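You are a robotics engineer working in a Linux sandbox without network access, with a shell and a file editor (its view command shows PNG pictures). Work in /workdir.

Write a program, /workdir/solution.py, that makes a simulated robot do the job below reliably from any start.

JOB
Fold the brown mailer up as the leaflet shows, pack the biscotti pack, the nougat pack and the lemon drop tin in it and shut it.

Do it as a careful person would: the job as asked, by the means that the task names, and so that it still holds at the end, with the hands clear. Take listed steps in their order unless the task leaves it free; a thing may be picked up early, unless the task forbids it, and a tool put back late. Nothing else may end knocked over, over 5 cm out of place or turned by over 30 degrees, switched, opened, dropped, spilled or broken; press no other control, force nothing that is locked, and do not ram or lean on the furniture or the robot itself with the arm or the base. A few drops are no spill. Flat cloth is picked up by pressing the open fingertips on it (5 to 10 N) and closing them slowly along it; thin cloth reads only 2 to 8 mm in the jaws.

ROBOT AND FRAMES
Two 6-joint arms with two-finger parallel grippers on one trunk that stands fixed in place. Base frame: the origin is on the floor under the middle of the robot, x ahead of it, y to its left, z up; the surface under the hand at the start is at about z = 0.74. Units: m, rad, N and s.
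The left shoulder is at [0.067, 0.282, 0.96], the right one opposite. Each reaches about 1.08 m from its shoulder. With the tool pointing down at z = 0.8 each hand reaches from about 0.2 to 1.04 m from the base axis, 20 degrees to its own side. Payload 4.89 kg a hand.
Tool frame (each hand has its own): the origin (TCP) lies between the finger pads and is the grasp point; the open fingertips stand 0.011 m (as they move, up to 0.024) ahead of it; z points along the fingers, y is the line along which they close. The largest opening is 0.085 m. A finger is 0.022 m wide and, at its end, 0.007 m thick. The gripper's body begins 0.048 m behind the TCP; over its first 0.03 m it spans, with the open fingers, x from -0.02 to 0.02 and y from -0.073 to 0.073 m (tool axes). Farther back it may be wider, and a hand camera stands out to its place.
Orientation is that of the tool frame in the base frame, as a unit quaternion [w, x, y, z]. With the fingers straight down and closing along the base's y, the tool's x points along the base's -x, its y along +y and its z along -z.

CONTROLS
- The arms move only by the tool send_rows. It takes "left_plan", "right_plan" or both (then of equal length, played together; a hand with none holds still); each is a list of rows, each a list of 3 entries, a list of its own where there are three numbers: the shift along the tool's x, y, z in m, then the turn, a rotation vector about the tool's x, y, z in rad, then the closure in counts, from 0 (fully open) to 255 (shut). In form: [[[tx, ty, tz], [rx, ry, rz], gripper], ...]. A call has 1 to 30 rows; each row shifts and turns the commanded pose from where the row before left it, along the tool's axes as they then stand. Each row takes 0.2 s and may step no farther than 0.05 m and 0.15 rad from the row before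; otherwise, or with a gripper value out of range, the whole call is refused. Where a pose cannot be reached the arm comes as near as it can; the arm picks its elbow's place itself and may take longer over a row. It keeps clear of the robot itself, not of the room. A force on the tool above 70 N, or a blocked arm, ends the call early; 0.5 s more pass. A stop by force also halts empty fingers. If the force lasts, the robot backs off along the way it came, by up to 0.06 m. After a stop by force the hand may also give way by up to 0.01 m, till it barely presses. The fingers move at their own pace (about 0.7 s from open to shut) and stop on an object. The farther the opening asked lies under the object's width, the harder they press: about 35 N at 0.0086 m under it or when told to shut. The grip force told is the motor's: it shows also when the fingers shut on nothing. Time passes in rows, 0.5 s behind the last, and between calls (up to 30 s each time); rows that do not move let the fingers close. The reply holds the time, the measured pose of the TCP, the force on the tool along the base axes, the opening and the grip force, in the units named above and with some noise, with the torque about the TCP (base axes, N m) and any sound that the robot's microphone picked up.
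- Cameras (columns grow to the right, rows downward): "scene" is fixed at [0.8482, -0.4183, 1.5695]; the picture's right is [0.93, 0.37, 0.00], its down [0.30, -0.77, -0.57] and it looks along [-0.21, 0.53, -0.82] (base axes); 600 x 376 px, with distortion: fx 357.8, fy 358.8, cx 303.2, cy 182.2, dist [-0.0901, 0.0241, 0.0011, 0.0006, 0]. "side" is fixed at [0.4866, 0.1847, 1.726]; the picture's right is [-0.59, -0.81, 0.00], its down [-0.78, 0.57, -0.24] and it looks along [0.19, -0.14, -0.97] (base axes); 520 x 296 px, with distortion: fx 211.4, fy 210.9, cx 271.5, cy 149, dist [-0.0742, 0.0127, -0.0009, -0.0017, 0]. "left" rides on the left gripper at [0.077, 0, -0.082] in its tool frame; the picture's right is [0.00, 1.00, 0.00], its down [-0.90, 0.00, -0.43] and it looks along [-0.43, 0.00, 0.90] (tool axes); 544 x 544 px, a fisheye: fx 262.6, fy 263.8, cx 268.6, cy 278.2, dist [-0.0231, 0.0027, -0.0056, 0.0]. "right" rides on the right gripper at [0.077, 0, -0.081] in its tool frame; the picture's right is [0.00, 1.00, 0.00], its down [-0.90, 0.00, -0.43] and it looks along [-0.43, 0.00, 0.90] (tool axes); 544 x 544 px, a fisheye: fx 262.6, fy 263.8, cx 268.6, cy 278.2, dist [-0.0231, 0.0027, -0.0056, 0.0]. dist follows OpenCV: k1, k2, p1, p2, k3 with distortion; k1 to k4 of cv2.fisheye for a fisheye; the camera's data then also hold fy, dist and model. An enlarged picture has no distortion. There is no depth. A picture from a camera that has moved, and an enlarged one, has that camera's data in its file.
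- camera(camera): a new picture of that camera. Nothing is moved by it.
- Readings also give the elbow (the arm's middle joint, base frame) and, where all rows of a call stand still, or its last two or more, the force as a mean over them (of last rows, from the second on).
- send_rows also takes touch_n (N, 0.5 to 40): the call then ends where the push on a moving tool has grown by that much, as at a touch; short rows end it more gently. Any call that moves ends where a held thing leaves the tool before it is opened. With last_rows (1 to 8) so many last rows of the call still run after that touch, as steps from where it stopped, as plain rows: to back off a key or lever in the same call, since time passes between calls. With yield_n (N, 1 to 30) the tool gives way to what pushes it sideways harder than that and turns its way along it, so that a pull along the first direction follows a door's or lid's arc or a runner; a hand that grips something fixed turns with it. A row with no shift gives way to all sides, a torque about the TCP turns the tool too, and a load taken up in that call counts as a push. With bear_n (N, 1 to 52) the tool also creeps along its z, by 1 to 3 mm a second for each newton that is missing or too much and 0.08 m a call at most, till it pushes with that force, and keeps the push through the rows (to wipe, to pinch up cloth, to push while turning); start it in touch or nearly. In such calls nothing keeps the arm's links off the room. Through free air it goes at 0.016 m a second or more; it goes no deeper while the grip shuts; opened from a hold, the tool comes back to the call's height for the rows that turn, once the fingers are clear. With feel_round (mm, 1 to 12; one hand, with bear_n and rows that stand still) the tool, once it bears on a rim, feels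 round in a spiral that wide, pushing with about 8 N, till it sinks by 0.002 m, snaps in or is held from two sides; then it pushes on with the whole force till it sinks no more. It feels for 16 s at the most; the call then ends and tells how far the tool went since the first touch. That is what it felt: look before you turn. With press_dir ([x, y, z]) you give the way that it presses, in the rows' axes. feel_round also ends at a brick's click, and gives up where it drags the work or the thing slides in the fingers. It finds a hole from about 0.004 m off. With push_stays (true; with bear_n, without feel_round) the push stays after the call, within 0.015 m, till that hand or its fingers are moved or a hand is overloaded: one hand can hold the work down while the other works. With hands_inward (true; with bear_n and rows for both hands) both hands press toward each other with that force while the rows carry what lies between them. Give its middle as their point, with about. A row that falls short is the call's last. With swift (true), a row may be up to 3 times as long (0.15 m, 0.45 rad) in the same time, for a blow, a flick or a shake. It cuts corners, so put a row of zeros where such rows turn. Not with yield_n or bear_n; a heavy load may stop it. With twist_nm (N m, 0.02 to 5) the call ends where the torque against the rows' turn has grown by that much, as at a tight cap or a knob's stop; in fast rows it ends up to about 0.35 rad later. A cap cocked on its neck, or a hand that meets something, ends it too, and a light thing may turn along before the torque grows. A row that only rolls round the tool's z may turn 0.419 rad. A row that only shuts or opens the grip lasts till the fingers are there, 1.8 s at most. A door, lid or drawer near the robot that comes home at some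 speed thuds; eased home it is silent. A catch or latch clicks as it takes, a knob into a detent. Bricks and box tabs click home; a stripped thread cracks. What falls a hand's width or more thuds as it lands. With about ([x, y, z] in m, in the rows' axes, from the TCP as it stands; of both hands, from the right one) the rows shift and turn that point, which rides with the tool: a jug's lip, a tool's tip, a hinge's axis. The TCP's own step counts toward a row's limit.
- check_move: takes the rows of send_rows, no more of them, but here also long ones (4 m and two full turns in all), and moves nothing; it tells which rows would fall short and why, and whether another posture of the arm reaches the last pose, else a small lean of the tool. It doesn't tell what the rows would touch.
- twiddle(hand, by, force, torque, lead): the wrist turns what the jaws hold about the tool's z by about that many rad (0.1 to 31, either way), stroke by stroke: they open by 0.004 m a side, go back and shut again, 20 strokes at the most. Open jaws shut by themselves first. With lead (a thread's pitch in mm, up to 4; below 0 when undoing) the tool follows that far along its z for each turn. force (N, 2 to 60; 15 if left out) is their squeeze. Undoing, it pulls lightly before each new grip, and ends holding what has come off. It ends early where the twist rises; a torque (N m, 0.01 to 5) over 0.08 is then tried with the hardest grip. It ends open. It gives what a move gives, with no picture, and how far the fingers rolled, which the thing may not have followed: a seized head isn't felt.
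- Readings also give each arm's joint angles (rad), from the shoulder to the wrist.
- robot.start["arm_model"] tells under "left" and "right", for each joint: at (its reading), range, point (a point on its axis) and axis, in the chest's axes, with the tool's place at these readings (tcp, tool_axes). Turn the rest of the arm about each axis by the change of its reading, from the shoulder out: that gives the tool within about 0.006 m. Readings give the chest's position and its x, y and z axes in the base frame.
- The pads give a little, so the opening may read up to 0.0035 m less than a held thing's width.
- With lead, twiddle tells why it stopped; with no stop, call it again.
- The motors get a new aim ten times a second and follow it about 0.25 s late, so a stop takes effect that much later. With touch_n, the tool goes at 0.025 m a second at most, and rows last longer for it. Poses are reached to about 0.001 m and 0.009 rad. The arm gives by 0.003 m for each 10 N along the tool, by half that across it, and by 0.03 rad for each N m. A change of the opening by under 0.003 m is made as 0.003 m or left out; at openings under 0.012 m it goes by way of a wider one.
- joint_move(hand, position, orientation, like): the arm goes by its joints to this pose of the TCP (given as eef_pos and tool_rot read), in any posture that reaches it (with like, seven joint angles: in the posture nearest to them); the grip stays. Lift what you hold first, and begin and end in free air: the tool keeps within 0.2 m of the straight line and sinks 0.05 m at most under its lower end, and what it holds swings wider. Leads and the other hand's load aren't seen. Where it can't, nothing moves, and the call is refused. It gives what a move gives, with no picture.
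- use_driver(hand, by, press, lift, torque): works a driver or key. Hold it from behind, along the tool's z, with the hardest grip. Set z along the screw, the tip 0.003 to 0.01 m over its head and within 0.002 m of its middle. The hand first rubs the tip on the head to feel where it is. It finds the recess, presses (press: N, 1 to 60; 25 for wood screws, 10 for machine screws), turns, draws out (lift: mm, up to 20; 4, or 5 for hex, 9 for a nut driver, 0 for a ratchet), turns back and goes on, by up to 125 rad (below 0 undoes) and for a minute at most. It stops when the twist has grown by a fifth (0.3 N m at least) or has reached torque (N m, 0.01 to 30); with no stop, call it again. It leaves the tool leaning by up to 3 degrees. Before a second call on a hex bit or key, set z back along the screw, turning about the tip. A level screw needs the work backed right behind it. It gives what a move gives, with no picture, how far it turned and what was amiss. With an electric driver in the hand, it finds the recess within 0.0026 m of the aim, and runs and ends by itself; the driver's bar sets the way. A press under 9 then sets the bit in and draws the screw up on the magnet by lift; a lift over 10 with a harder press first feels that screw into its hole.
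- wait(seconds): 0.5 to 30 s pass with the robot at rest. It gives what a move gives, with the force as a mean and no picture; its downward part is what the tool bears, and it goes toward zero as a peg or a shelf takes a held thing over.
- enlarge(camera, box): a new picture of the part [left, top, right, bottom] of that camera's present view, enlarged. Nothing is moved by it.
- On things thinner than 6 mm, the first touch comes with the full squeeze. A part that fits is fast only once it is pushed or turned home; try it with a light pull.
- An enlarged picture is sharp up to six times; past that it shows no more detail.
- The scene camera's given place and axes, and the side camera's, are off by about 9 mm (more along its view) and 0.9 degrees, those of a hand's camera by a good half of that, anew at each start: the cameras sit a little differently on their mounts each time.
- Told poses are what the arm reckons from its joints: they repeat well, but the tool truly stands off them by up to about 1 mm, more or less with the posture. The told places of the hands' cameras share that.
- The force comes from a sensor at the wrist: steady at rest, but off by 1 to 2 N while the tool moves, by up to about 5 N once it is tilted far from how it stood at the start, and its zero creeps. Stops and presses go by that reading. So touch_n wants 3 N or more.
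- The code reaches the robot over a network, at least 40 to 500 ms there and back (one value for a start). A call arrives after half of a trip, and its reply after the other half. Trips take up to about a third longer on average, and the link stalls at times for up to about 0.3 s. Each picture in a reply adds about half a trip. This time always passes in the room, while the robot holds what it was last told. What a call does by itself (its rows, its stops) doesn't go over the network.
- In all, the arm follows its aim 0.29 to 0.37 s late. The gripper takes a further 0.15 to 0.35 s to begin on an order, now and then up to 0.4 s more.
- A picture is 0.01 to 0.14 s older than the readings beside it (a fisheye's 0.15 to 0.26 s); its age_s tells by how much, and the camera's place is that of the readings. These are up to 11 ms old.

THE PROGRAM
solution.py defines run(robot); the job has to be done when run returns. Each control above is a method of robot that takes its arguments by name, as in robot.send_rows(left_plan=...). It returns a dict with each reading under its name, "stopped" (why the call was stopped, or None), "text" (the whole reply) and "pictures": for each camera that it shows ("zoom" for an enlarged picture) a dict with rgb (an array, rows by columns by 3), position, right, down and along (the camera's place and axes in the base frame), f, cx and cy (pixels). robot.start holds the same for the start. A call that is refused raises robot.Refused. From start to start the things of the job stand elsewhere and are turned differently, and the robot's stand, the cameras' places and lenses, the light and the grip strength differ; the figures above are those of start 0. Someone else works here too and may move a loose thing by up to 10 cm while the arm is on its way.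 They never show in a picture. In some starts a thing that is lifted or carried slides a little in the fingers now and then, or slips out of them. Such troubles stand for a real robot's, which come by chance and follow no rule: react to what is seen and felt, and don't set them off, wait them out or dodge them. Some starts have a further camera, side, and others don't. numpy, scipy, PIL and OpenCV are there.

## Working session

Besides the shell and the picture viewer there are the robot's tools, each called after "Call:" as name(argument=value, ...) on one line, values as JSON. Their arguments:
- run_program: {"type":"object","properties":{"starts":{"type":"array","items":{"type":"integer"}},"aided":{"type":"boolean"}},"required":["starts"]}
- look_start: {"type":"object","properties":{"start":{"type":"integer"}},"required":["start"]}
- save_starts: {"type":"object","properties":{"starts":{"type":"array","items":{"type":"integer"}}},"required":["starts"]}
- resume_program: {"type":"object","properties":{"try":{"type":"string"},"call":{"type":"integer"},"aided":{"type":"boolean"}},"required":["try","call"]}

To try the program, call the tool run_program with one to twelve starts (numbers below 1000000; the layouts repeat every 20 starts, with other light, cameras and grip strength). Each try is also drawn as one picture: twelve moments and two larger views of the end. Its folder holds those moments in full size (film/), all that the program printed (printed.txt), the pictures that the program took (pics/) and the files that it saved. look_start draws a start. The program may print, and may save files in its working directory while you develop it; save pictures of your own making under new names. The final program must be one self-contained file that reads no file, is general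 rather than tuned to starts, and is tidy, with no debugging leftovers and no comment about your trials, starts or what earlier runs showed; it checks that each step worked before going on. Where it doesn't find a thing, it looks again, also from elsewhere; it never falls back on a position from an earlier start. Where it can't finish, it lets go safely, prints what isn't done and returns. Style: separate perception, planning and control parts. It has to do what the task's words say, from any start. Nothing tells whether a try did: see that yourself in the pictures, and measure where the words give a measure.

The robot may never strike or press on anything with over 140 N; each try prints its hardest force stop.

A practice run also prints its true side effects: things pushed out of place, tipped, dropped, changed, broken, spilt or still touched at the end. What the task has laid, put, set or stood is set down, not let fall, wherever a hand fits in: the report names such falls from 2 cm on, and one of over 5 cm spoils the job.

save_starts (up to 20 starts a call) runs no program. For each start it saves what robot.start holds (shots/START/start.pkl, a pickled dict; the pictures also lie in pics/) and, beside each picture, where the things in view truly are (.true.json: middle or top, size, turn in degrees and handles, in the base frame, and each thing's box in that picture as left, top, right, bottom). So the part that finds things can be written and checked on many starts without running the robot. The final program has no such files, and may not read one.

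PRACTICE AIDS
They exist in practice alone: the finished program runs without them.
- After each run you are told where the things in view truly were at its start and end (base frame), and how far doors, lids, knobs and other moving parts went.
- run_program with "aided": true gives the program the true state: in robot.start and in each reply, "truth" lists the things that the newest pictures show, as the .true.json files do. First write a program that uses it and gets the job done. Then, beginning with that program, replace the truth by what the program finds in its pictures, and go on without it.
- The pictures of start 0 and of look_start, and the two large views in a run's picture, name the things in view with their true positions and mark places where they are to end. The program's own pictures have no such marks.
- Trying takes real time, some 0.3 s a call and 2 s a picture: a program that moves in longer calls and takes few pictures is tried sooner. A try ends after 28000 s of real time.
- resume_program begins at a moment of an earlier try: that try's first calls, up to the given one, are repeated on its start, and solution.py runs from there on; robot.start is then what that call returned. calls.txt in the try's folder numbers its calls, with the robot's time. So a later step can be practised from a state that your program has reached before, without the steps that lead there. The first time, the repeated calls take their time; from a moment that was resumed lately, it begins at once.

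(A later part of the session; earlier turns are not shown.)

```bash
cd /workdir && ls && wc -l src/*
```

```text
bak
dev
pics
runs
shots
solution.py
src
start0
tmp
  138 src/a_basics.py
   99 src/b_things.py
  345 src/c_perception.py
  308 src/d_planning.py
  171 src/e_control.py
  656 src/f_job.py
 1717 total
```

```bash
cd /workdir && cat src/f_job.py
```

```text
# ======================================================================================================
# The job
# ======================================================================================================

TABLE_HEIGHT = 740.0
LOW, HIGH = 140.0, 275.0


class Job:
    """Each step can start over from hands that are clear of the work."""

    def __init__(self, robot):
        self.arms, self.eyes = Arms(robot), Eyes(robot)
        self.faults = (Trouble, robot.Refused, ValueError, cv2.error)
        self.z, self.table, self.workplace = TABLE_HEIGHT, None, None
        self.mailer, self.goods, self.packed, self.first_seat = None, {}, [], np.nan

    def plan(self):
        """The steps in their order, each with the folds that it works on."""
        walls, lid = ("lid", "front", "back"), ("lid", "left wing", "right wing")
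        side = {hand: (*walls, hand + " outer", hand + " top", hand + " inner") for hand in HANDS}
        return [("find the mailer and the goods", self.survey, ()),
                ("bring the blank to the workplace", self.calibrate_fixed, ()),
                ("fold the front wall up", self.fold_front, ("front",)),
                ("fold the back wall up", self.fold_back, walls),
                *[(f"fold the {hand} ears in", partial(self.fold_ears, hand), walls) for hand in (RIGHT, LEFT)],
                *[(f"roll and lock the {hand} wall", partial(self.fold_side, hand), side[hand]) for hand in (RIGHT, LEFT)],
                ("lean the lid back", self.open_lid, ("lid",)),
                *[(f"pack the {shape.name}", partial(self.pack, shape), ("lid",)) for shape in GOODS],
                *[(f"fold the {hand} wing in", partial(self.fold_wing, hand), lid) for hand in HANDS],
                ("fold the tuck flap", self.fold_tuck, (*lid, "tuck")),
                ("shut the lid", self.shut_lid, (*lid, "tuck"))]

    def attempt(self, what, step, folds, tries=8):
        for _ in range(tries):
            try:
                if self.workplace:
                    self.set_up()
                step()
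                return True
            except self.faults as fault:
                print(f"While trying to {what}: {fault}.")
            with suppress(*self.faults):
                self.let_go()
                if self.workplace:
                    self.look(*folds)
        return False

    def let_go(self):
        """Puts down or releases what the hands hold and takes them clear of the work."""
        arms = self.arms
        arms.holds = {hand: arms.holds[hand] if arms.carried(hand) else None for hand in HANDS}
        for hand in sorted(HANDS, key=arms.gripping):
            arms.resync(hand)
            if arms.carried(hand):
                self.put_aside(hand, arms.carried(hand))
            elif arms.gripping(hand) or arms.aim[hand].tip()[2] < self.z + 190:
                with suppress(Trouble):
                    if arms.gripping(hand):
                        arms.grip(hand, 50 if arms.opening(hand) < 2 * CARD else OPEN)
                    arms.go(hand, arms.aim[hand].backed(70), step=15)
                    arms.resync(hand)
        if self.workplace:
            self.stand_aside()

    def stand_aside(self):
        self.arms.travel({hand: aside(self.box, hand, 200, OPEN) for hand in HANDS}, self.ceiling())

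    def set_up(self):
        """Clears the workplace and brings the mailer there, again whenever someone has moved things."""
        for _ in range(16):
            flat, zone = self.angle("front") < 45, self.zone()
            in_the_way = [shape for shape in GOODS if np.any(zone & footprint(shape, self.goods[shape]))]
            if in_the_way and self.angle("left outer") < 80:
                self.let_go()
                self.put_aside(self.pick(in_the_way[0]), in_the_way[0])
            elif self.box.near(self.place(), *((15, 4) if flat else (30, 8))):
                return
            elif flat:
                self.slide_blank()
            else:
                self.carry_mailer()
        raise Trouble("the mailer does not get to the workplace")

    # ---- looking ----

    @property
    def box(self):
        return frame_of(self.mailer)

    def angle(self, name):
        return self.mailer.get(name, 0.0)

    def place(self):
        return self.workplace if self.angle("front") < 45 else folding_place(self.workplace)

    def zone(self):
        return zone_of_work(blank_path(self.table, self.box, self.place()))

    def ceiling(self):
        """The height at which the fingertips pass over everything."""
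        return self.z + (HIGH if self.angle("back") > 5 else LOW)

    def in_tray(self, state):
        return self.angle("left outer") > 80 and np.all(np.abs(self.box.local(frame_of(state).origin)[:2]) < (HALF_X, HALF_Y))

    def look(self, *angles):
        """Updates the mailer's place, the named fold angles and the place of any good that has been moved."""
        views = self.eyes.plain() + self.eyes.enlarged(self.box.point([0, 40, 50]), 250)
        self.mailer = follow(MAILER, self.mailer, views, angles)
        for shape, state in self.goods.items():
            own, bare = shares(shape, state, views)
            if shape not in self.packed and shape.name not in self.arms.holds.values() and bare > own + 300:
                self.goods[shape] = self.seek(shape, views) or state

    def look_around(self, point):
        views = []
        for outward in (90, -60):
            self.arms.travel({hand: lookout(hand, point, outward) for hand in HANDS}, self.z + HIGH)
            views += self.eyes.plain()
        return views

    def look_inside(self, hand):
        above = self.box.pose([SIDE[hand] * -50, -5, 150], axes(-Z, SIDE[hand] * X), 60)
        self.arms.travel({hand: above, other(hand): aside(self.box, other(hand), HIGH)}, self.ceiling())
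        self.look()
        return self.eyes.plain([hand])

    def approach(self, goals, *angles):
        """Takes the hands to poses that depend on the mailer's place, which a look from there has to confirm."""
        box = self.box
        self.arms.travel(goals(box), self.ceiling())
        self.look(*angles)
        require(self.box.near(box, 10, 4), "the mailer has been moved")
        return self.box

    def survey(self):
        def blank_in(views):
            return find(MAILER, views, self.z, grown(table_top(views, self.z)[1], 60))

        views = self.eyes.plain()
        blank = blank_in(views)
        for ahead in (450, 650):
            if blank is None:
                views += self.look_around([ahead, 0, self.z])
                blank = blank_in(views)
        require(blank, "the mailer is not in sight")
        middle = frame_of(blank).point(45 * Y)
        spot = bare_spot(Table(views, self.z, blank), middle - 200 * Y)
        self.arms.travel({RIGHT: Frame(spot, 0).pose(25 * Z, axes(-Z, -X))}, self.z + HIGH)
        self.z = self.arms.feel(RIGHT, 55)
        views = self.look_around(middle * [1, 0.5, 0] + self.z * Z)
        blank = blank_in(views)
        require(blank, "the mailer is not in sight")
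        self.mailer = self.eyes.calibrate(blank, views, HANDS)
        self.calibrate_fixed()
        self.table = Table(views, self.z, self.mailer)
        for shape in GOODS:
            self.locate(shape, views)
        self.table = Table(views, self.z, self.mailer, self.goods)
        self.workplace = choose_workplace(self.table, self.z)

    def calibrate_fixed(self):
        views = self.eyes.plain() + self.eyes.enlarged(self.box.point(45 * Y), 260)
        self.mailer = self.eyes.calibrate(self.mailer, views, self.eyes.fixed)

    def seek(self, shape, views):
        """A good's state on the table or in the tray, if the views show it."""
        state = find(shape, views, self.z, self.table.top & ~self.table.fixed)
        if state and self.in_tray(state):
            return confirm(shape, {**state, "z": self.z + SPOTS[shape][2]}, views, z=10)
        return state

    def locate(self, shape, views):
        """Finds a good where it was, else anywhere in view, else from other places."""
        state = shape in self.goods and confirm(shape, self.goods[shape], views) or self.seek(shape, views)
        if not state and self.angle("left outer") > 80:
            state = self.seek(shape, self.look_inside(RIGHT))
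        for side in (0, 150, -100):
            state = state or self.seek(shape, self.look_around([520, side, self.z]))
        require(state, f"the {shape.name} is not in sight")
        self.goods[shape] = state
        return frame_of(state)

    # ---- handling the goods ----

    def pick(self, shape):
        """Grips a good from above and lifts it a little; returns the hand."""
        arms = self.arms
        for _ in range(6):
            state = self.goods[shape]
            place, inside = frame_of(state), self.in_tray(state)
            hand = LEFT if place.origin[1] > self.box.origin[1] else RIGHT
            if inside:
                grip = grasp(hand, shape, Frame(place.origin, self.box.yaw) if shape is TIN else place, 12)
            else:
                others = [footprint(s, self.goods[s]) for s in GOODS if s is not shape]
                grip = free_grasp(hand, shape, state, distance_to(np.any(others + [self.table.fixed], axis=0)))
            arms.travel({hand: grip.shifted(75 * Z), other(hand): aside(self.box, other(hand), HIGH)}, self.ceiling())
            if not self.locate(shape, self.eyes.plain([hand])).near(place, 3, 4, shape.period):
                continue
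            arms.travel({hand: grip.shifted(30 * Z)}, self.ceiling())
            free = arms.shift(hand, -30 * Z, touch_n=4)
            own, bare = shares(shape, self.goods[shape], self.eyes.plain([hand]))
            if free and bare < 0.2 * own:
                arms.clasp(hand, shape.name, shape.width)
                self.first_seat = self.seat(hand, shape)
                arms.shift(hand, 16 * Z, step=8)
                return hand
            arms.shift(hand, 70 * Z)
        raise Trouble(f"the {shape.name} cannot be gripped")

    def seat(self, hand, shape):
        """How far toward the camera a held good is seen to sit in the fingers; NaN if that cannot be seen."""
        now = self.arms.aim[hand]
        sole = now.p - grasp(hand, shape, Frame(0 * Z, 0)).p
        seen = confirm(shape, state_of(Frame(sole, heading(now.R[:, 0]))), self.eyes.plain([hand]), z=4)
        return (frame_of(seen).origin - sole) @ now.R[:, 0] if seen else np.nan

    def placing(self, hand, shape, place):
        """The pose that puts a held good at a place, allowing for how far it has slid in the fingers."""
        goal, slid = grasp(hand, shape, place), self.seat(hand, shape) - self.first_seat
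        return goal.shifted(-slid * goal.R[:, 0] if abs(slid) > 1.5 else 0).opened(self.arms.aim[hand].opening)

    def set_down(self, hand, shape, place):
        """Lowers a held good until it rests and lets go of it."""
        arms, pose = self.arms, self.placing(hand, shape, place)
        arms.arrive({hand: [pose.shifted((arms.aim[hand].p - pose.p) * Z), pose.shifted(14 * Z)]}, step=14)
        for _ in range(3):
            if arms.go(hand, pose.shifted(-Z), touch_n=4):
                break
        arms.grip(hand, shape.width + 6)
        self.goods[shape] = state_of(place)
        arms.shift(hand, 75 * Z, step=20)

    def put_aside(self, hand, shape):
        arms, place = self.arms, parking_place(self.table, self.zone(), shape, self.goods)
        above = grasp(hand, shape, place).opened(arms.aim[hand].opening).shifted(32 * Z)
        arms.travel({hand: above}, self.z + 37 if self.angle("front") < 45 else self.ceiling())
        self.set_down(hand, shape, place)
        self.locate(shape, self.eyes.plain([hand]))

    def lay_in(self, shape):
        """Lays a good at its spot, where it leaves the wings and the tuck flap room along the walls."""
        def spot():
            return Frame(self.box.point(SPOTS[shape]), self.box.yaw)

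        arms, hand = self.arms, self.pick(shape)
        s, over = SIDE[hand], (78 - SPOTS[shape][2]) * Z
        if not self.in_tray(self.goods[shape]):
            beside = grasp(hand, shape, spot()).shifted(over + (s * 235 - SPOTS[shape][0]) * self.box.R[:, 0])
            in_the_clear = s * self.box.local(arms.aim[hand].p)[0] > 200
            arms.travel({hand: beside.opened(arms.aim[hand].opening)}, self.z + 37 if in_the_clear else self.ceiling())
            self.look()
        arms.travel({hand: self.placing(hand, shape, spot()).shifted(over)}, self.z + 83)
        self.look()
        self.set_down(hand, shape, spot())
        views = self.look_inside(hand)
        self.goods[shape] = confirm(shape, state_of(spot()), views) or self.seek(shape, views) or state_of(spot())

    def pack(self, shape):
        for _ in range(3):
            self.lay_in(shape)
            if np.all(extent(shape, self.goods[shape], self.box) < (86, 44)):
                break
        require(self.in_tray(self.goods[shape]), f"the {shape.name} is not in the mailer")
        self.packed.append(shape)

    # ---- moving the mailer ----

    def slide_blank(self):
        """Takes the flat blank lightly between two pads that rest on the table and leads it toward the workplace."""
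        arms, box = self.arms, self.box
        span, frames = first_stroke(self.table, blank_path(self.table, box, self.workplace))
        require(len(frames) > 1, "the hands find no hold on the blank")
        arms.travel(between_pads(box, span, 70, 6), self.ceiling())
        self.look()
        if not self.box.near(box, 4, 1.5):
            return
        box = self.box
        arms.arrive(between_pads(box, span, 7, 6), step=20)
        idle = arms.force(LEFT) - arms.force(RIGHT)
        ground = {hand: arms.feel(hand, 14) - self.z - 0.7 for hand in HANDS}
        require(abs(ground[LEFT] - ground[RIGHT]) < 3.5, "a finger stands on the blank")

        def lead(*stages):
            pairs = [between_pads(frame, span, height, play) for frame, height, play in stages]
            arms.move({hand: [pair[hand].shifted(ground[hand] * Z) for pair in pairs] for hand in HANDS})

        lead((box, 0, 4), (box, 0, 2))
        for play in np.arange(0.5, -4.1, -0.75):
            lead((box, 0, play), (box, 0, play))
            if (arms.force(LEFT) - arms.force(RIGHT) - idle) @ box.R @ span[1] / 2 > 6:
                break
        lead(*[(frame, 0, play) for frame in frames[1:] + frames[-1:]], (frames[-1], 0, 5), (frames[-1], 20, 5), (frames[-1], 90, 5))
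        self.mailer.update(state_of(frames[-1]))
        self.stand_aside()
        self.look()

    def carry_mailer(self):
        """Draws the mailer to the workplace by its front wall."""
        self.let_go()
        self.take_front(RIGHT, 25, 0)
        self.arms.go(RIGHT, carried(self.arms.aim[RIGHT], self.box, self.place()), step=10)
        self.mailer.update(state_of(self.place()))
        self.let_go()
        self.look("front")

    # ---- front and back wall ----
< truncated lines 312-348 >
...0, 50, 58)]
        arms.arrive({RIGHT: [ramp[0].shifted(box.R @ [0, -25, up]) for up in (50, 0)]})
        arms.go(RIGHT, ramp, step=6)
        arms.go(RIGHT, front_grip(box, RIGHT, 58).opened(36), step=3)
        arms.pinch(RIGHT, "front wall")
        self.mailer["front"] = 58
        self.leave_base(LEFT)

    def fold_front(self):
        """The crease springs back by about half, so it is bent well past square and held there."""
        if self.angle("front") < 45:
            self.raise_front()
        self.take_front(RIGHT, 25, 0)
        arms, box = self.arms, self.box
        arms.go(RIGHT, [front_grip(box, RIGHT, deg, radius=38) for deg in steps(self.angle("front"), 142, 7)])
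        arms.wait(10)
        arms.go(RIGHT, [front_grip(box, RIGHT, deg, radius=38) for deg in steps(142, 90, 7)])
        self.mailer["front"] = 90
        self.look()

    def take_front(self, hand, x=50, lean=18):
        """Pinches the front wall and holds it upright."""
        arms = self.arms
        if arms.holds[hand] != "front wall":
            grip = lambda box, deg: front_grip(box, hand, deg, x, lean)
            box = self.approach(lambda box: {hand: grip(box, self.angle("front")).opened(40).backed(60)}, "front", "back")
            arms.go(hand, grip(box, self.angle("front")).opened(40), step=15)
            arms.pinch(hand, "front wall")
            arms.go(hand, [grip(box, deg) for deg in steps(self.angle("front"), 90, 4)])
            self.mailer["front"] = 90

    def lower(self, hand, pose):
        """Sets the hoisted mailer down by touch; returns False if it lands early, having slid in the fingers."""
        self.arms.go(hand, pose.shifted(30 * Z), step=12)
        self.arms.go(hand, pose, step=2, touch_n=8)
        return self.arms.aim[hand].near(pose, 4, 3) and self.arms.go(hand, pose)

    def raise_back(self):
        """The right hand hoists the blank so that a left finger gets under the lid and raises it with the back wall."""
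        arms = self.arms
        self.take_front(RIGHT, 25, 0)
        box, down = self.box, arms.aim[RIGHT]
        half, up = (down.shifted(box.R @ by) for by in ([0, 5, 55], [0, 19, 110]))
        beside = under_lid(box, 7.5).shifted(box.R @ (-40 * X))
        arms.move({RIGHT: [half, up], LEFT: beside.shifted(70 * Z)}, step=20)
        arms.arrive({LEFT: beside})
        arms.go(LEFT, under_lid(box, 7.5), step=10)
        arms.go(RIGHT, half, step=15)
        self.lower(RIGHT, down)
        arms.withdraw(RIGHT, 30, 60)
        arms.arrive({RIGHT: on_base(box, RIGHT, 110)})
        self.hold_base(RIGHT, 30)
        self.mailer.update(front=82, back=8)
        self.look("back")
        require(self.box.near(box, 12, 5) and self.angle("back") > 3, "the lid does not rest on the finger")
        box = self.box
        arms.go(LEFT, [under_lid(box, deg) for deg in steps(7.5, 90, 5)])
        self.mailer["back"] = 45
        arms.shift(LEFT, box.R @ (41 * Y), step=15)
        arms.pinch(LEFT, "lid")
        self.leave_base(RIGHT)

    def fold_back(self):
        if self.angle("back") < 35:
            self.raise_back()
        else:
            self.take_lid()
        arms = self.arms
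        upright = arms.aim[LEFT].shifted(1.5 * Z)
        arms.go(LEFT, [swung(self.box, BACK, upright, deg) for deg in [0, *steps(0, 53, 6), *steps(53, -15, 6)]])
        arms.withdraw(LEFT, 50, 70)
        self.mailer["back"] = 64
        self.look("front", "back", "lid")
        require(self.angle("back") > 52, "the back wall does not stay up")

    # ---- ears and side walls ----

    def push_flap(self, hand, behind, to, seconds):
        """Folds a small flap with the shut fingertips; `behind` gives their pose for its angle and a stand-off."""
        arms = self.arms
        start, end = behind(0, 19), behind(80, 24)
        arms.arrive({hand: [start.backed(90).shifted(40 * Z), start.backed(45)]})
        arms.go(hand, start, step=25)
        arms.go(hand, [behind(deg, CARD / 2) for deg in steps(0, to, 10)])
        arms.wait(seconds)
        arms.go(hand, [behind(deg, CARD / 2) for deg in steps(to, 80, 13)] + [end, end.backed(75)])

    def fold_ears(self, hand):
        self.take_front(other(hand))
        if self.arms.holds[hand]:
            self.arms.withdraw(hand)
        for name, wall in (("back", BACK), ("front", FRONT)):
            ear = f"{hand} {name} ear"
            self.look("back")
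            self.push_flap(hand, lambda deg, off: behind_ear(self.box, hand, wall, self.angle(name), deg, off), 148, 6)
            self.mailer[ear] = 83
        ears = f"{hand} back ear", f"{hand} front ear"
        self.look("back", *ears)
        require(min(map(self.angle, ears)) > 40, "an ear does not stay folded")

    def take_lid(self):
        """The left hand pinches the lid and holds the back wall upright."""
        arms = self.arms
        grip = lambda box: lid_grip(box, LEFT, self.angle("back"), self.angle("lid")).opened(OPEN)
        box = self.approach(lambda box: {LEFT: grip(box).backed(70)}, "back")
        arms.go(LEFT, grip(box), step=15)
        arms.pinch(LEFT, "lid")
        way = np.linspace([self.angle("back"), self.angle("lid")], [90, 0], 10)
        arms.go(LEFT, [lid_grip(box, LEFT, *stage) for stage in way] + [lid_grip(box, LEFT, 90, 0).shifted(-Z)])
        self.mailer.update(back=90, lid=0)

    def take_wall(self, hand):
        """Clamps a finished side wall from above."""
        if self.arms.holds[hand] != "side wall":
            box = self.approach(lambda box: {hand: straddle(box, hand, 80, 90, 30, 45)}, "lid")
            self.arms.go(hand, straddle(box, hand, 80, 33, 30, 45), step=12)
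            self.arms.go(hand, straddle(box, hand, 94.7, 33, SHUT, 45).opened(30))
            self.arms.pinch(hand, "side wall", 9)

    def reach_under_side(self, hand):
        """The other hand hoists the tray so that a finger gets under the flap; returns whether its hold is still good."""
        arms, box, holder, side = self.arms, self.box, other(hand), side_crease(hand)
        under, down = cradle(box, side, 121.3, 11.5, 45, -Y, 40, 25), arms.aim[holder]
        beside = under.shifted(box.R @ (45 * side.out))
        arms.travel({hand: beside.shifted(70 * Z)}, self.z + LOW)
        arms.go(holder, down.shifted(46 * Z), step=15)
        arms.arrive({hand: beside})
        arms.go(hand, under, step=10)
        held_fast = self.lower(holder, down)
        arms.go(hand, side_grip(box, hand, 13, 45).opened(40), step=5)
        return held_fast

    def raise_side(self, hand):
        """Pinches the side flap and swings it up."""
        def slope(deg):
            return np.interp(deg, [13, 92], [45, 95])

        arms, box, start, held_fast = self.arms, self.box, self.angle(hand + " outer"), True
        if start < 20:
            start, held_fast = 13, self.reach_under_side(hand)
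        else:
            grip = side_grip(box, hand, start, max(45, start)).opened(70)
            arms.travel({hand: grip.backed(65)}, self.z + LOW)
            arms.go(hand, grip, step=15)
        arms.pinch(hand, "side flap")
        arms.go(hand, [side_grip(box, hand, deg, slope(deg)) for deg in steps(start, 92, 5)]
                + [side_grip(box, hand, deg, deg + 3) for deg in steps(92, 62, 7)])
        arms.withdraw(hand, 50, 60)
        self.mailer.update({hand + " outer": 44, hand + " top": 0, hand + " inner": 3})
        self.look(hand + " outer")
        require(held_fast, "the mailer has slid in the fingers")

    def curled(self, hand):
        return self.angle(hand + " top") + self.angle(hand + " inner") > 50

    def roll_side(self, hand):
        """The open hand stands the outer wall up, rolls the inner wall over the ears and clamps the two."""
        arms = self.arms
        path = [straddle(self.box, hand, *stage) for stage in (STAND_UP_AGAIN if self.curled(hand) else STAND_UP)]
        arms.arrive({hand: path[:2]})
        arms.go(hand, path[2:], step=10)
        self.mailer.update({hand + name: 54 for name in (" outer", " top", " inner")})
        for stage in ROLL_IN:
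            arms.go(hand, straddle(self.box, hand, *stage), step=4)
        arms.pinch(hand, "side wall", 9)

    def lock_side(self, hand):
        """The other hand presses the wall's top down until the tabs click into the base."""
        arms, box, helper, s = self.arms, self.box, other(hand), SIDE[hand]
        top = on_wall_top(box, hand, 93.5, 72)
        away = top.shifted(box.R @ [-s * 130, -20, 60])
        arms.withdraw(helper, 40, 90)
        arms.go(helper, arms.aim[helper].shifted(box.R @ [0, -70, 10]).opened(SHUT))
        arms.arrive({helper: [away, top.shifted(box.R @ [-s * 40, -5, 20]), top]}, step=25)
        arms.go(helper, on_wall_top(box, hand, 93.5, 62), step=3)
        for newton in (15, 25, 35, 45, 52):
            if arms.clicks < 2 or newton < 40:
                arms.bear(helper, -Z, newton, rows=6)
        arms.grip(hand, 13)
        arms.pinch(hand, "side wall", 9)
        arms.ease(helper)
        arms.go(helper, away)
        require(arms.clicks >= 2, "the tabs do not click home")

    def fold_side(self, hand):
        if self.angle(hand + " outer") < 80:
            self.hold_for_side(hand)
            if not self.curled(hand):
                self.raise_side(hand)
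            self.arms.clicks = 0
            self.roll_side(hand)
            self.lock_side(hand)
        self.mailer.update({hand + name: 90 for name in (" outer", " top", " inner", " front ear", " back ear")}, front=89, back=89)

    def hold_for_side(self, hand):
        """The other hand holds the tray so that the back wall stands upright."""
        if hand == RIGHT:
            self.take_front(RIGHT, 25, 0)
            self.take_lid()
            self.arms.withdraw(RIGHT)
        else:
            self.take_wall(RIGHT)
        self.look("front", hand + " outer")

    # ---- the lid ----

    def take_top(self, hand):
        """Pinches the lid's far end from above, or the tuck flap once that is folded."""
        arms, tuck = self.arms, self.angle("tuck")
        if arms.holds[hand] != "lid":
            grip = lambda box: top_grip(box, hand, self.angle("lid"), tuck if tuck > 15 else None).opened(50)
            box = self.approach(lambda box: {hand: grip(box).backed(85)}, "lid")
            arms.go(hand, grip(box), step=20)
            arms.pinch(hand, "lid")

    def open_lid(self):
        """Bends the lid back, so that it leaves room for the hand above the tray."""
        arms = self.arms
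        self.take_wall(LEFT)
        self.take_top(RIGHT)
        arms.go(RIGHT, [top_grip(self.box, RIGHT, deg) for deg in steps(self.angle("lid"), -42, 6)])
        arms.wait(4)
        arms.go(RIGHT, [top_grip(self.box, RIGHT, deg) for deg in steps(-42, -20, 6)])
        arms.withdraw(RIGHT, 40, 100)
        arms.withdraw(LEFT, 30, 90)
        arms.travel({hand: aside(self.box, hand, HIGH) for hand in HANDS}, self.ceiling())
        self.mailer["lid"] = -19
        self.look("lid")
        require(self.angle("lid") < -10, "the lid does not stay back")

    def fold_wing(self, hand):
        arms, wing = self.arms, hand + " wing"
        if arms.holds[hand]:
            arms.withdraw(hand, 40, 100)
        arms.travel({hand: aside(self.box, hand, HIGH)}, self.ceiling())
        self.take_top(other(hand))
        self.push_flap(hand, lambda deg, off: behind_wing(self.box, hand, self.angle("lid"), deg, off), 152, 7)
        self.mailer[wing] = 89
        self.look(wing)
        require(self.angle(wing) > 70, "the wing does not stay folded")

    def hold_rim(self):
        arms, box = self.arms, self.box
        arms.arrive({RIGHT: [on_rim(box, 190, 150), on_rim(box, 135, 75), on_rim(box, 99.6, 68)]})
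        arms.go(RIGHT, on_rim(box, 99.6, 61.5), step=3)
        arms.bear(RIGHT, -Z, 18)

    def fold_tuck(self):
        """Swings the flap past square while the lid leans back, which keeps the forearm off the table."""
        arms = self.arms
        self.take_top(LEFT)
        self.hold_rim()
        box, lid, tuck = self.box, self.angle("lid"), self.angle("tuck")
        arms.grip(LEFT, 20)
        arms.go(LEFT, top_grip(box, LEFT, lid, tuck).opened(20), step=15)
        arms.pinch(LEFT, "tuck flap")
        arms.go(LEFT, [top_grip(box, LEFT, np.interp(deg, [tuck, 112], [lid, -36]), deg) for deg in steps(tuck, 112, 7)])
        arms.wait(6)
        arms.go(LEFT, [top_grip(box, LEFT, np.interp(deg, [68, 112], [lid, -36]), deg) for deg in steps(112, 68, 7)])
        arms.withdraw(LEFT, 40, 60)
        self.mailer["tuck"] = 64
        self.look("lid", "tuck")
        require(self.angle("tuck") > 50, "the tuck flap does not stay folded")

    def tuck_in(self):
        """One finger drives the lid while the other steers the tuck flap in behind the front wall."""
        arms, box, lid, tuck = self.arms, self.box, self.angle("lid"), self.angle("tuck")
        behind, halfway = on_lid(box, lid - 10, -22, OPEN), max(42, lid)
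        arms.travel({LEFT: behind.backed(60)}, self.z + 220)
        arms.go(LEFT, behind, step=15)
        arms.go(LEFT, [on_lid(box, deg, np.interp(deg, [-20, 42], [-22, -18]), OPEN) for deg in steps(lid - 10, halfway, 5)])
        require(np.linalg.norm(arms.force(LEFT)) < 15, "a wing catches on a wall")
        arms.go(LEFT, [astride(box, halfway, tuck - 6, w) for w in steps(OPEN, astride(box, halfway, tuck - 6).opening, 4)])
        arms.go(LEFT, [astride(box, halfway, deg) for deg in steps(tuck - 6, 114, 9)])
        arms.go(LEFT, [astride(box, deg, 114) for deg in steps(halfway, 67, 3)])
        narrow = arms.aim[LEFT].opening
        arms.go(LEFT, [on_lid(box, 67 + k / 2, 42 - 5 * k, narrow) for k in range(1, 9)])
        arms.go(LEFT, [on_lid(box, 72, 0, w) for w in steps(narrow, 46, 4)])

    def shut_lid(self):
        """Presses the lid home and looks at it from behind, where a gap at its front edge shows."""
        arms, box = self.arms, self.box
        if arms.force(RIGHT)[2] < 8:
            self.hold_rim()
        if self.angle("lid") < 66:
            self.tuck_in()
        else:
            arms.travel({LEFT: on_lid(box, 58, 0, 46)}, self.z + 220)
        for deg in (78, 84, 88, 90, 92, 94):
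            if np.linalg.norm(arms.force(LEFT)) < 25:
                arms.go(LEFT, on_lid(box, deg, 0, 46), step=3)
        arms.wait(8)
        arms.shift(LEFT, 120 * Z, step=10)
        arms.ease(RIGHT)
        arms.travel({hand: behind_corner(box, hand) for hand in HANDS}, self.z + LOW)
        self.mailer.update(lid=90, tuck=90)
        self.look("lid", "tuck")
        require(self.angle("lid") > 85 and self.angle("tuck") > 78, "the lid does not stay shut")
        self.stand_aside()


def run(robot):
    job = Job(robot)
    plan = job.plan()
    for k, step in enumerate(plan):
        if not job.attempt(*step):
            print("Not done: " + "; ".join(what for what, _, _ in plan[k:]) + ".")
            return
    print("The mailer is folded, packed and shut.")
```

```bash
cd /workdir && sed -n 308,352p src/f_job.py; cat src/e_control.py
```

```text
        self.let_go()
        self.look("front")

    # ---- front and back wall ----

    def hold_base(self, hand, newton):
        self.arms.arrive({hand: on_base(self.box, hand, 20)})
        self.arms.go(hand, on_base(self.box, hand, CARD + 1), step=8)
        self.arms.bear(hand, -Z, newton)

    def leave_base(self, hand):
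        self.arms.ease(hand)
        self.arms.travel({hand: aside(self.box, hand, 200)}, self.z + LOW)

    def prise_front(self):
        """Lifts the front wall's end off the table by the friction of a pad that presses on its edge."""
        arms, box = self.arms, self.box
        arms.arrive({RIGHT: [at_front_edge(box, 70), at_front_edge(box, 7)]})
        require(arms.feel(RIGHT, 14) < self.z + 2, "the finger stands on the front wall")
        arms.shift(RIGHT, box.R @ (7 * Y), step=2.5)
        arms.bear(RIGHT, box.R @ Y, 15)
        stages = (0, 10, 22, 35, 48)
        for a, b in zip(stages, stages[1:]):
            arms.bear(RIGHT, box.R @ -PRISED.along((a + b) / 2), 15, box.R @ (PRISED.at(b, WALL) - PRISED.at(a, WALL)), 3)
        arms.ease(RIGHT, box.R @ PRISED.along(48))
        self.mailer["front"] = 15
        self.look("front")

    def raise_front(self):
        """While the left hand holds the base down, the right one gets under the front wall and pinches it."""
        arms = self.arms
        box = self.approach(lambda box: {LEFT: on_base(box, LEFT, 60), RIGHT: at_front_edge(box, 60)}, "front")
        self.hold_base(LEFT, 38)
        self.look("front")
        require(self.box.near(box, 6, 3), "the mailer has been moved")
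        for _ in range(3):
            if self.angle("front") < 11:
                self.prise_front()
        require(self.angle("front") >= 11, "the front wall does not come up")
        box = self.box
        ramp = [cradle(box, PRISED, WALL, deg, 58, X, 36, 14) for deg in (19, 30, 40, 50, 58)]
        arms.arrive({RIGHT: [ramp[0].shifted(box.R @ [0, -25, up]) for up in (50, 0)]})
        arms.go(RIGHT, ramp, step=6)
        arms.go(RIGHT, front_grip(box, RIGHT, 58).opened(36), step=3)
        arms.pinch(RIGHT, "front wall")


# ======================================================================================================
# Control
# ======================================================================================================

STIFFNESS = 3.3


class Arms:
    """Turns absolute poses into rows; keeps the commanded poses, what each hand holds and the clicks heard."""

    def __init__(self, robot):
        self.robot, self.reply, self.clicks = robot, robot.start, 0
        self.aim = {hand: self.measured(hand).opened(OPEN) for hand in HANDS}
        self.holds = dict.fromkeys(HANDS)

    def measured(self, hand):
        w, x, y, z = self.reply[hand + "_tool_rot"]
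        return Pose(np.array(self.reply[hand + "_eef_pos"]) * 1000, Rotation.from_quat([x, y, z, w]).as_matrix(),
                    self.opening(hand))

    def opening(self, hand):
        return self.reply[hand + "_opening"] * 1000

    def force(self, hand):
        return np.array(self.reply[hand + "_contact_force"])

    def carried(self, hand):
        return next((shape for shape in GOODS if shape.name == self.holds[hand]), None)

    def resync(self, hand):
        self.aim[hand] = self.measured(hand).opened(self.aim[hand].opening)

    def wait(self, seconds):
        self.reply = self.robot.wait(seconds=seconds)

    def track(self, hand, way, step):
        """Close-set poses along a way; a hand that carries a good goes gently."""
        step, twist = (min(step, 12), 0.06) if self.carried(hand) else (step, 0.14)
        poses = [self.aim[hand]]
        for b in [way] if isinstance(way, Pose) else way:
            a = poses[-1]
            swing = Rotation.from_matrix(a.R.T @ b.R).as_rotvec()
            count = 1 + int(0.999 * max(np.linalg.norm(b.p - a.p) / step, np.linalg.norm(swing) / twist))
            poses += [Pose(a.p + (b.p - a.p) * share, a.R @ Rotation.from_rotvec(swing * share).as_matrix(), b.opening)
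                      for share in np.arange(1, count + 1) / count]
        return poses[1:]

    def send(self, tracks, **options):
        """Plays up to 30 poses a hand and returns why the call was stopped, if it was."""
        plans = {}
        for hand, poses in tracks.items():
            plans[hand + "_plan"] = [
                [(a.R.T @ (b.p - a.p) / 1000).tolist(), Rotation.from_matrix(a.R.T @ b.R).as_rotvec().tolist(),
                 int(round(255 * (1 - np.clip(b.opening / OPEN, 0, 1))))] for a, b in zip([self.aim[hand]] + poses, poses)]
        self.reply = self.robot.send_rows(**plans, **options)
        self.clicks += sum(line.count("click") for line in self.reply["text"].splitlines() if line.startswith("heard"))
        short = "out of reach" in self.reply["text"]
        for hand, poses in tracks.items():
            self.aim[hand] = poses[-1]
            if self.reply["stopped"] or short or "bear_n" in options:
                self.resync(hand)
        require(not short, "a pose is out of reach")
        return self.reply["stopped"]

    def move(self, ways, step=40.0, **options):
        """Moves one or both hands through their poses; returns False if a touch that was asked for ended it."""
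        for calls in itertools.count():
            if not any(ways.values()):
                break
            require(calls < 20, "a move does not come to its end")
            tracks = {hand: self.track(hand, way or self.aim[hand], step) for hand, way in ways.items()}
            count = min(30, max(map(len, tracks.values())))
            stop = self.send({hand: (poses + poses[-1:] * count)[:count] for hand, poses in tracks.items()}, **options)
            if stop and "as much as was asked" in stop:
                return False
            if stop:
                require("left the tool" in stop, "a hand ran into something")
                self.check_holds()
                count = int(re.search(r"row (\d+)", stop).group(1))
            ways = {hand: poses[count:] or (poses[-1:] if stop else []) for hand, poses in tracks.items()}
        self.check_holds()
        return True

    def gripping(self, hand):
        return self.opening(hand) > 1.3 and self.reply[hand + "_finger_force"] > 2.5

    def check_holds(self):
        for hand, thing in self.holds.items():
            if thing and not self.gripping(hand):
                self.holds[hand] = None
                raise Trouble(f"the {thing} slipped from the {hand} hand")

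    def go(self, hand, way, **options):
        return self.move({hand: way}, **options)

    def shift(self, hand, by, **options):
        return self.go(hand, self.aim[hand].shifted(by), **options)

    def arrive(self, ways, step=40.0):
        """Moves through free air and makes sure that the last poses are reached."""
        ways = {hand: [way] if isinstance(way, Pose) else list(way) for hand, way in ways.items()}
        for tolerance in (2, 2, 5):
            self.move({hand: way + way[-1:] for hand, way in ways.items()}, step)
            for hand in ways:
                self.resync(hand)
            ways = {hand: way[-1:] for hand, way in ways.items() if not self.aim[hand].near(way[-1], tolerance, tolerance)}
        require(not ways, "a pose is out of reach")

    def travel(self, goals, height):
        """Goes up to a height, across with the camera turning past the robot's side, and down."""
        def raised(pose):
            return pose.shifted(max(0, height - pose.tip()[2]) * Z)

        ways = {}
        for hand, way in goals.items():
            way = [way] if isinstance(way, Pose) else list(way)
            a, b = raised(self.aim[hand]), raised(way[0])
            halfway = Pose((a.p + b.p) / 2, axes(-Z, -X), b.opening)
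            roundabout = abs(heading(-a.R[:, 0]) - heading(-b.R[:, 0])) > 135
            ways[hand] = way if self.aim[hand].near(way[0].shifted((self.aim[hand].p - way[0].p) * Z), 15, 10) \
                else [a] + [halfway] * int(roundabout) + [b] + way
        self.arrive(ways)

    def grip(self, hand, opening):
        self.holds[hand] = None
        self.go(hand, self.aim[hand].opened(opening))

    def pinch(self, hand, thing, thickness=CARD):
        self.grip(hand, SHUT)
        require(0.5 * thickness < self.opening(hand) < thickness + 4, f"the {hand} hand missed the {thing}")
        self.holds[hand] = thing

    def clasp(self, hand, thing, width):
        """Closes on a good no harder than is needed to hold it."""
        self.grip(hand, width + 4)
        for opening in width - np.array([5.2, 8.4]):
            self.grip(hand, opening)
            self.wait(0.5)
            if self.reply[hand + "_finger_force"] > 13:
                break
        require(self.gripping(hand), f"the {hand} hand missed the {thing}")
        self.holds[hand] = thing

    def withdraw(self, hand, opening=40, by=110):
        self.grip(hand, opening)
        self.go(hand, self.aim[hand].backed(by))

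    def feel(self, hand, depth):
        """Lowers the fingertips until they just bear on something; returns its height."""
        idle, goal = self.force(hand)[2], self.aim[hand].shifted(-depth * Z)
        while not self.go(hand, goal, touch_n=3):
            for _ in range(8):
                self.go(hand, [self.aim[hand].shifted(-0.6 * Z)] * 3)
                push = self.force(hand)[2] - idle
                if push > 1.2:
                    return self.aim[hand].sole() + push / STIFFNESS
        raise Trouble("the fingers found no ground")

    def bear(self, hand, direction, newton, by=0.0, rows=5):
        """Pushes along a direction, shifting meanwhile if asked to; the push stays until the hand moves again."""
        start = self.aim[hand]
        stop = self.send({hand: [start.shifted(np.multiply(by, (k + 1) / rows)) for k in range(rows)]},
                         bear_n=newton, push_stays=True, press_dir=(start.R.T @ unit(direction)).tolist())
        require(not stop or "left the tool" in stop, "a hand ran into something")

    def ease(self, hand, direction=Z):
        """Ends a push by drawing the hand off."""
        self.shift(hand, 35 * unit(direction), step=10)
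        self.resync(hand)
```

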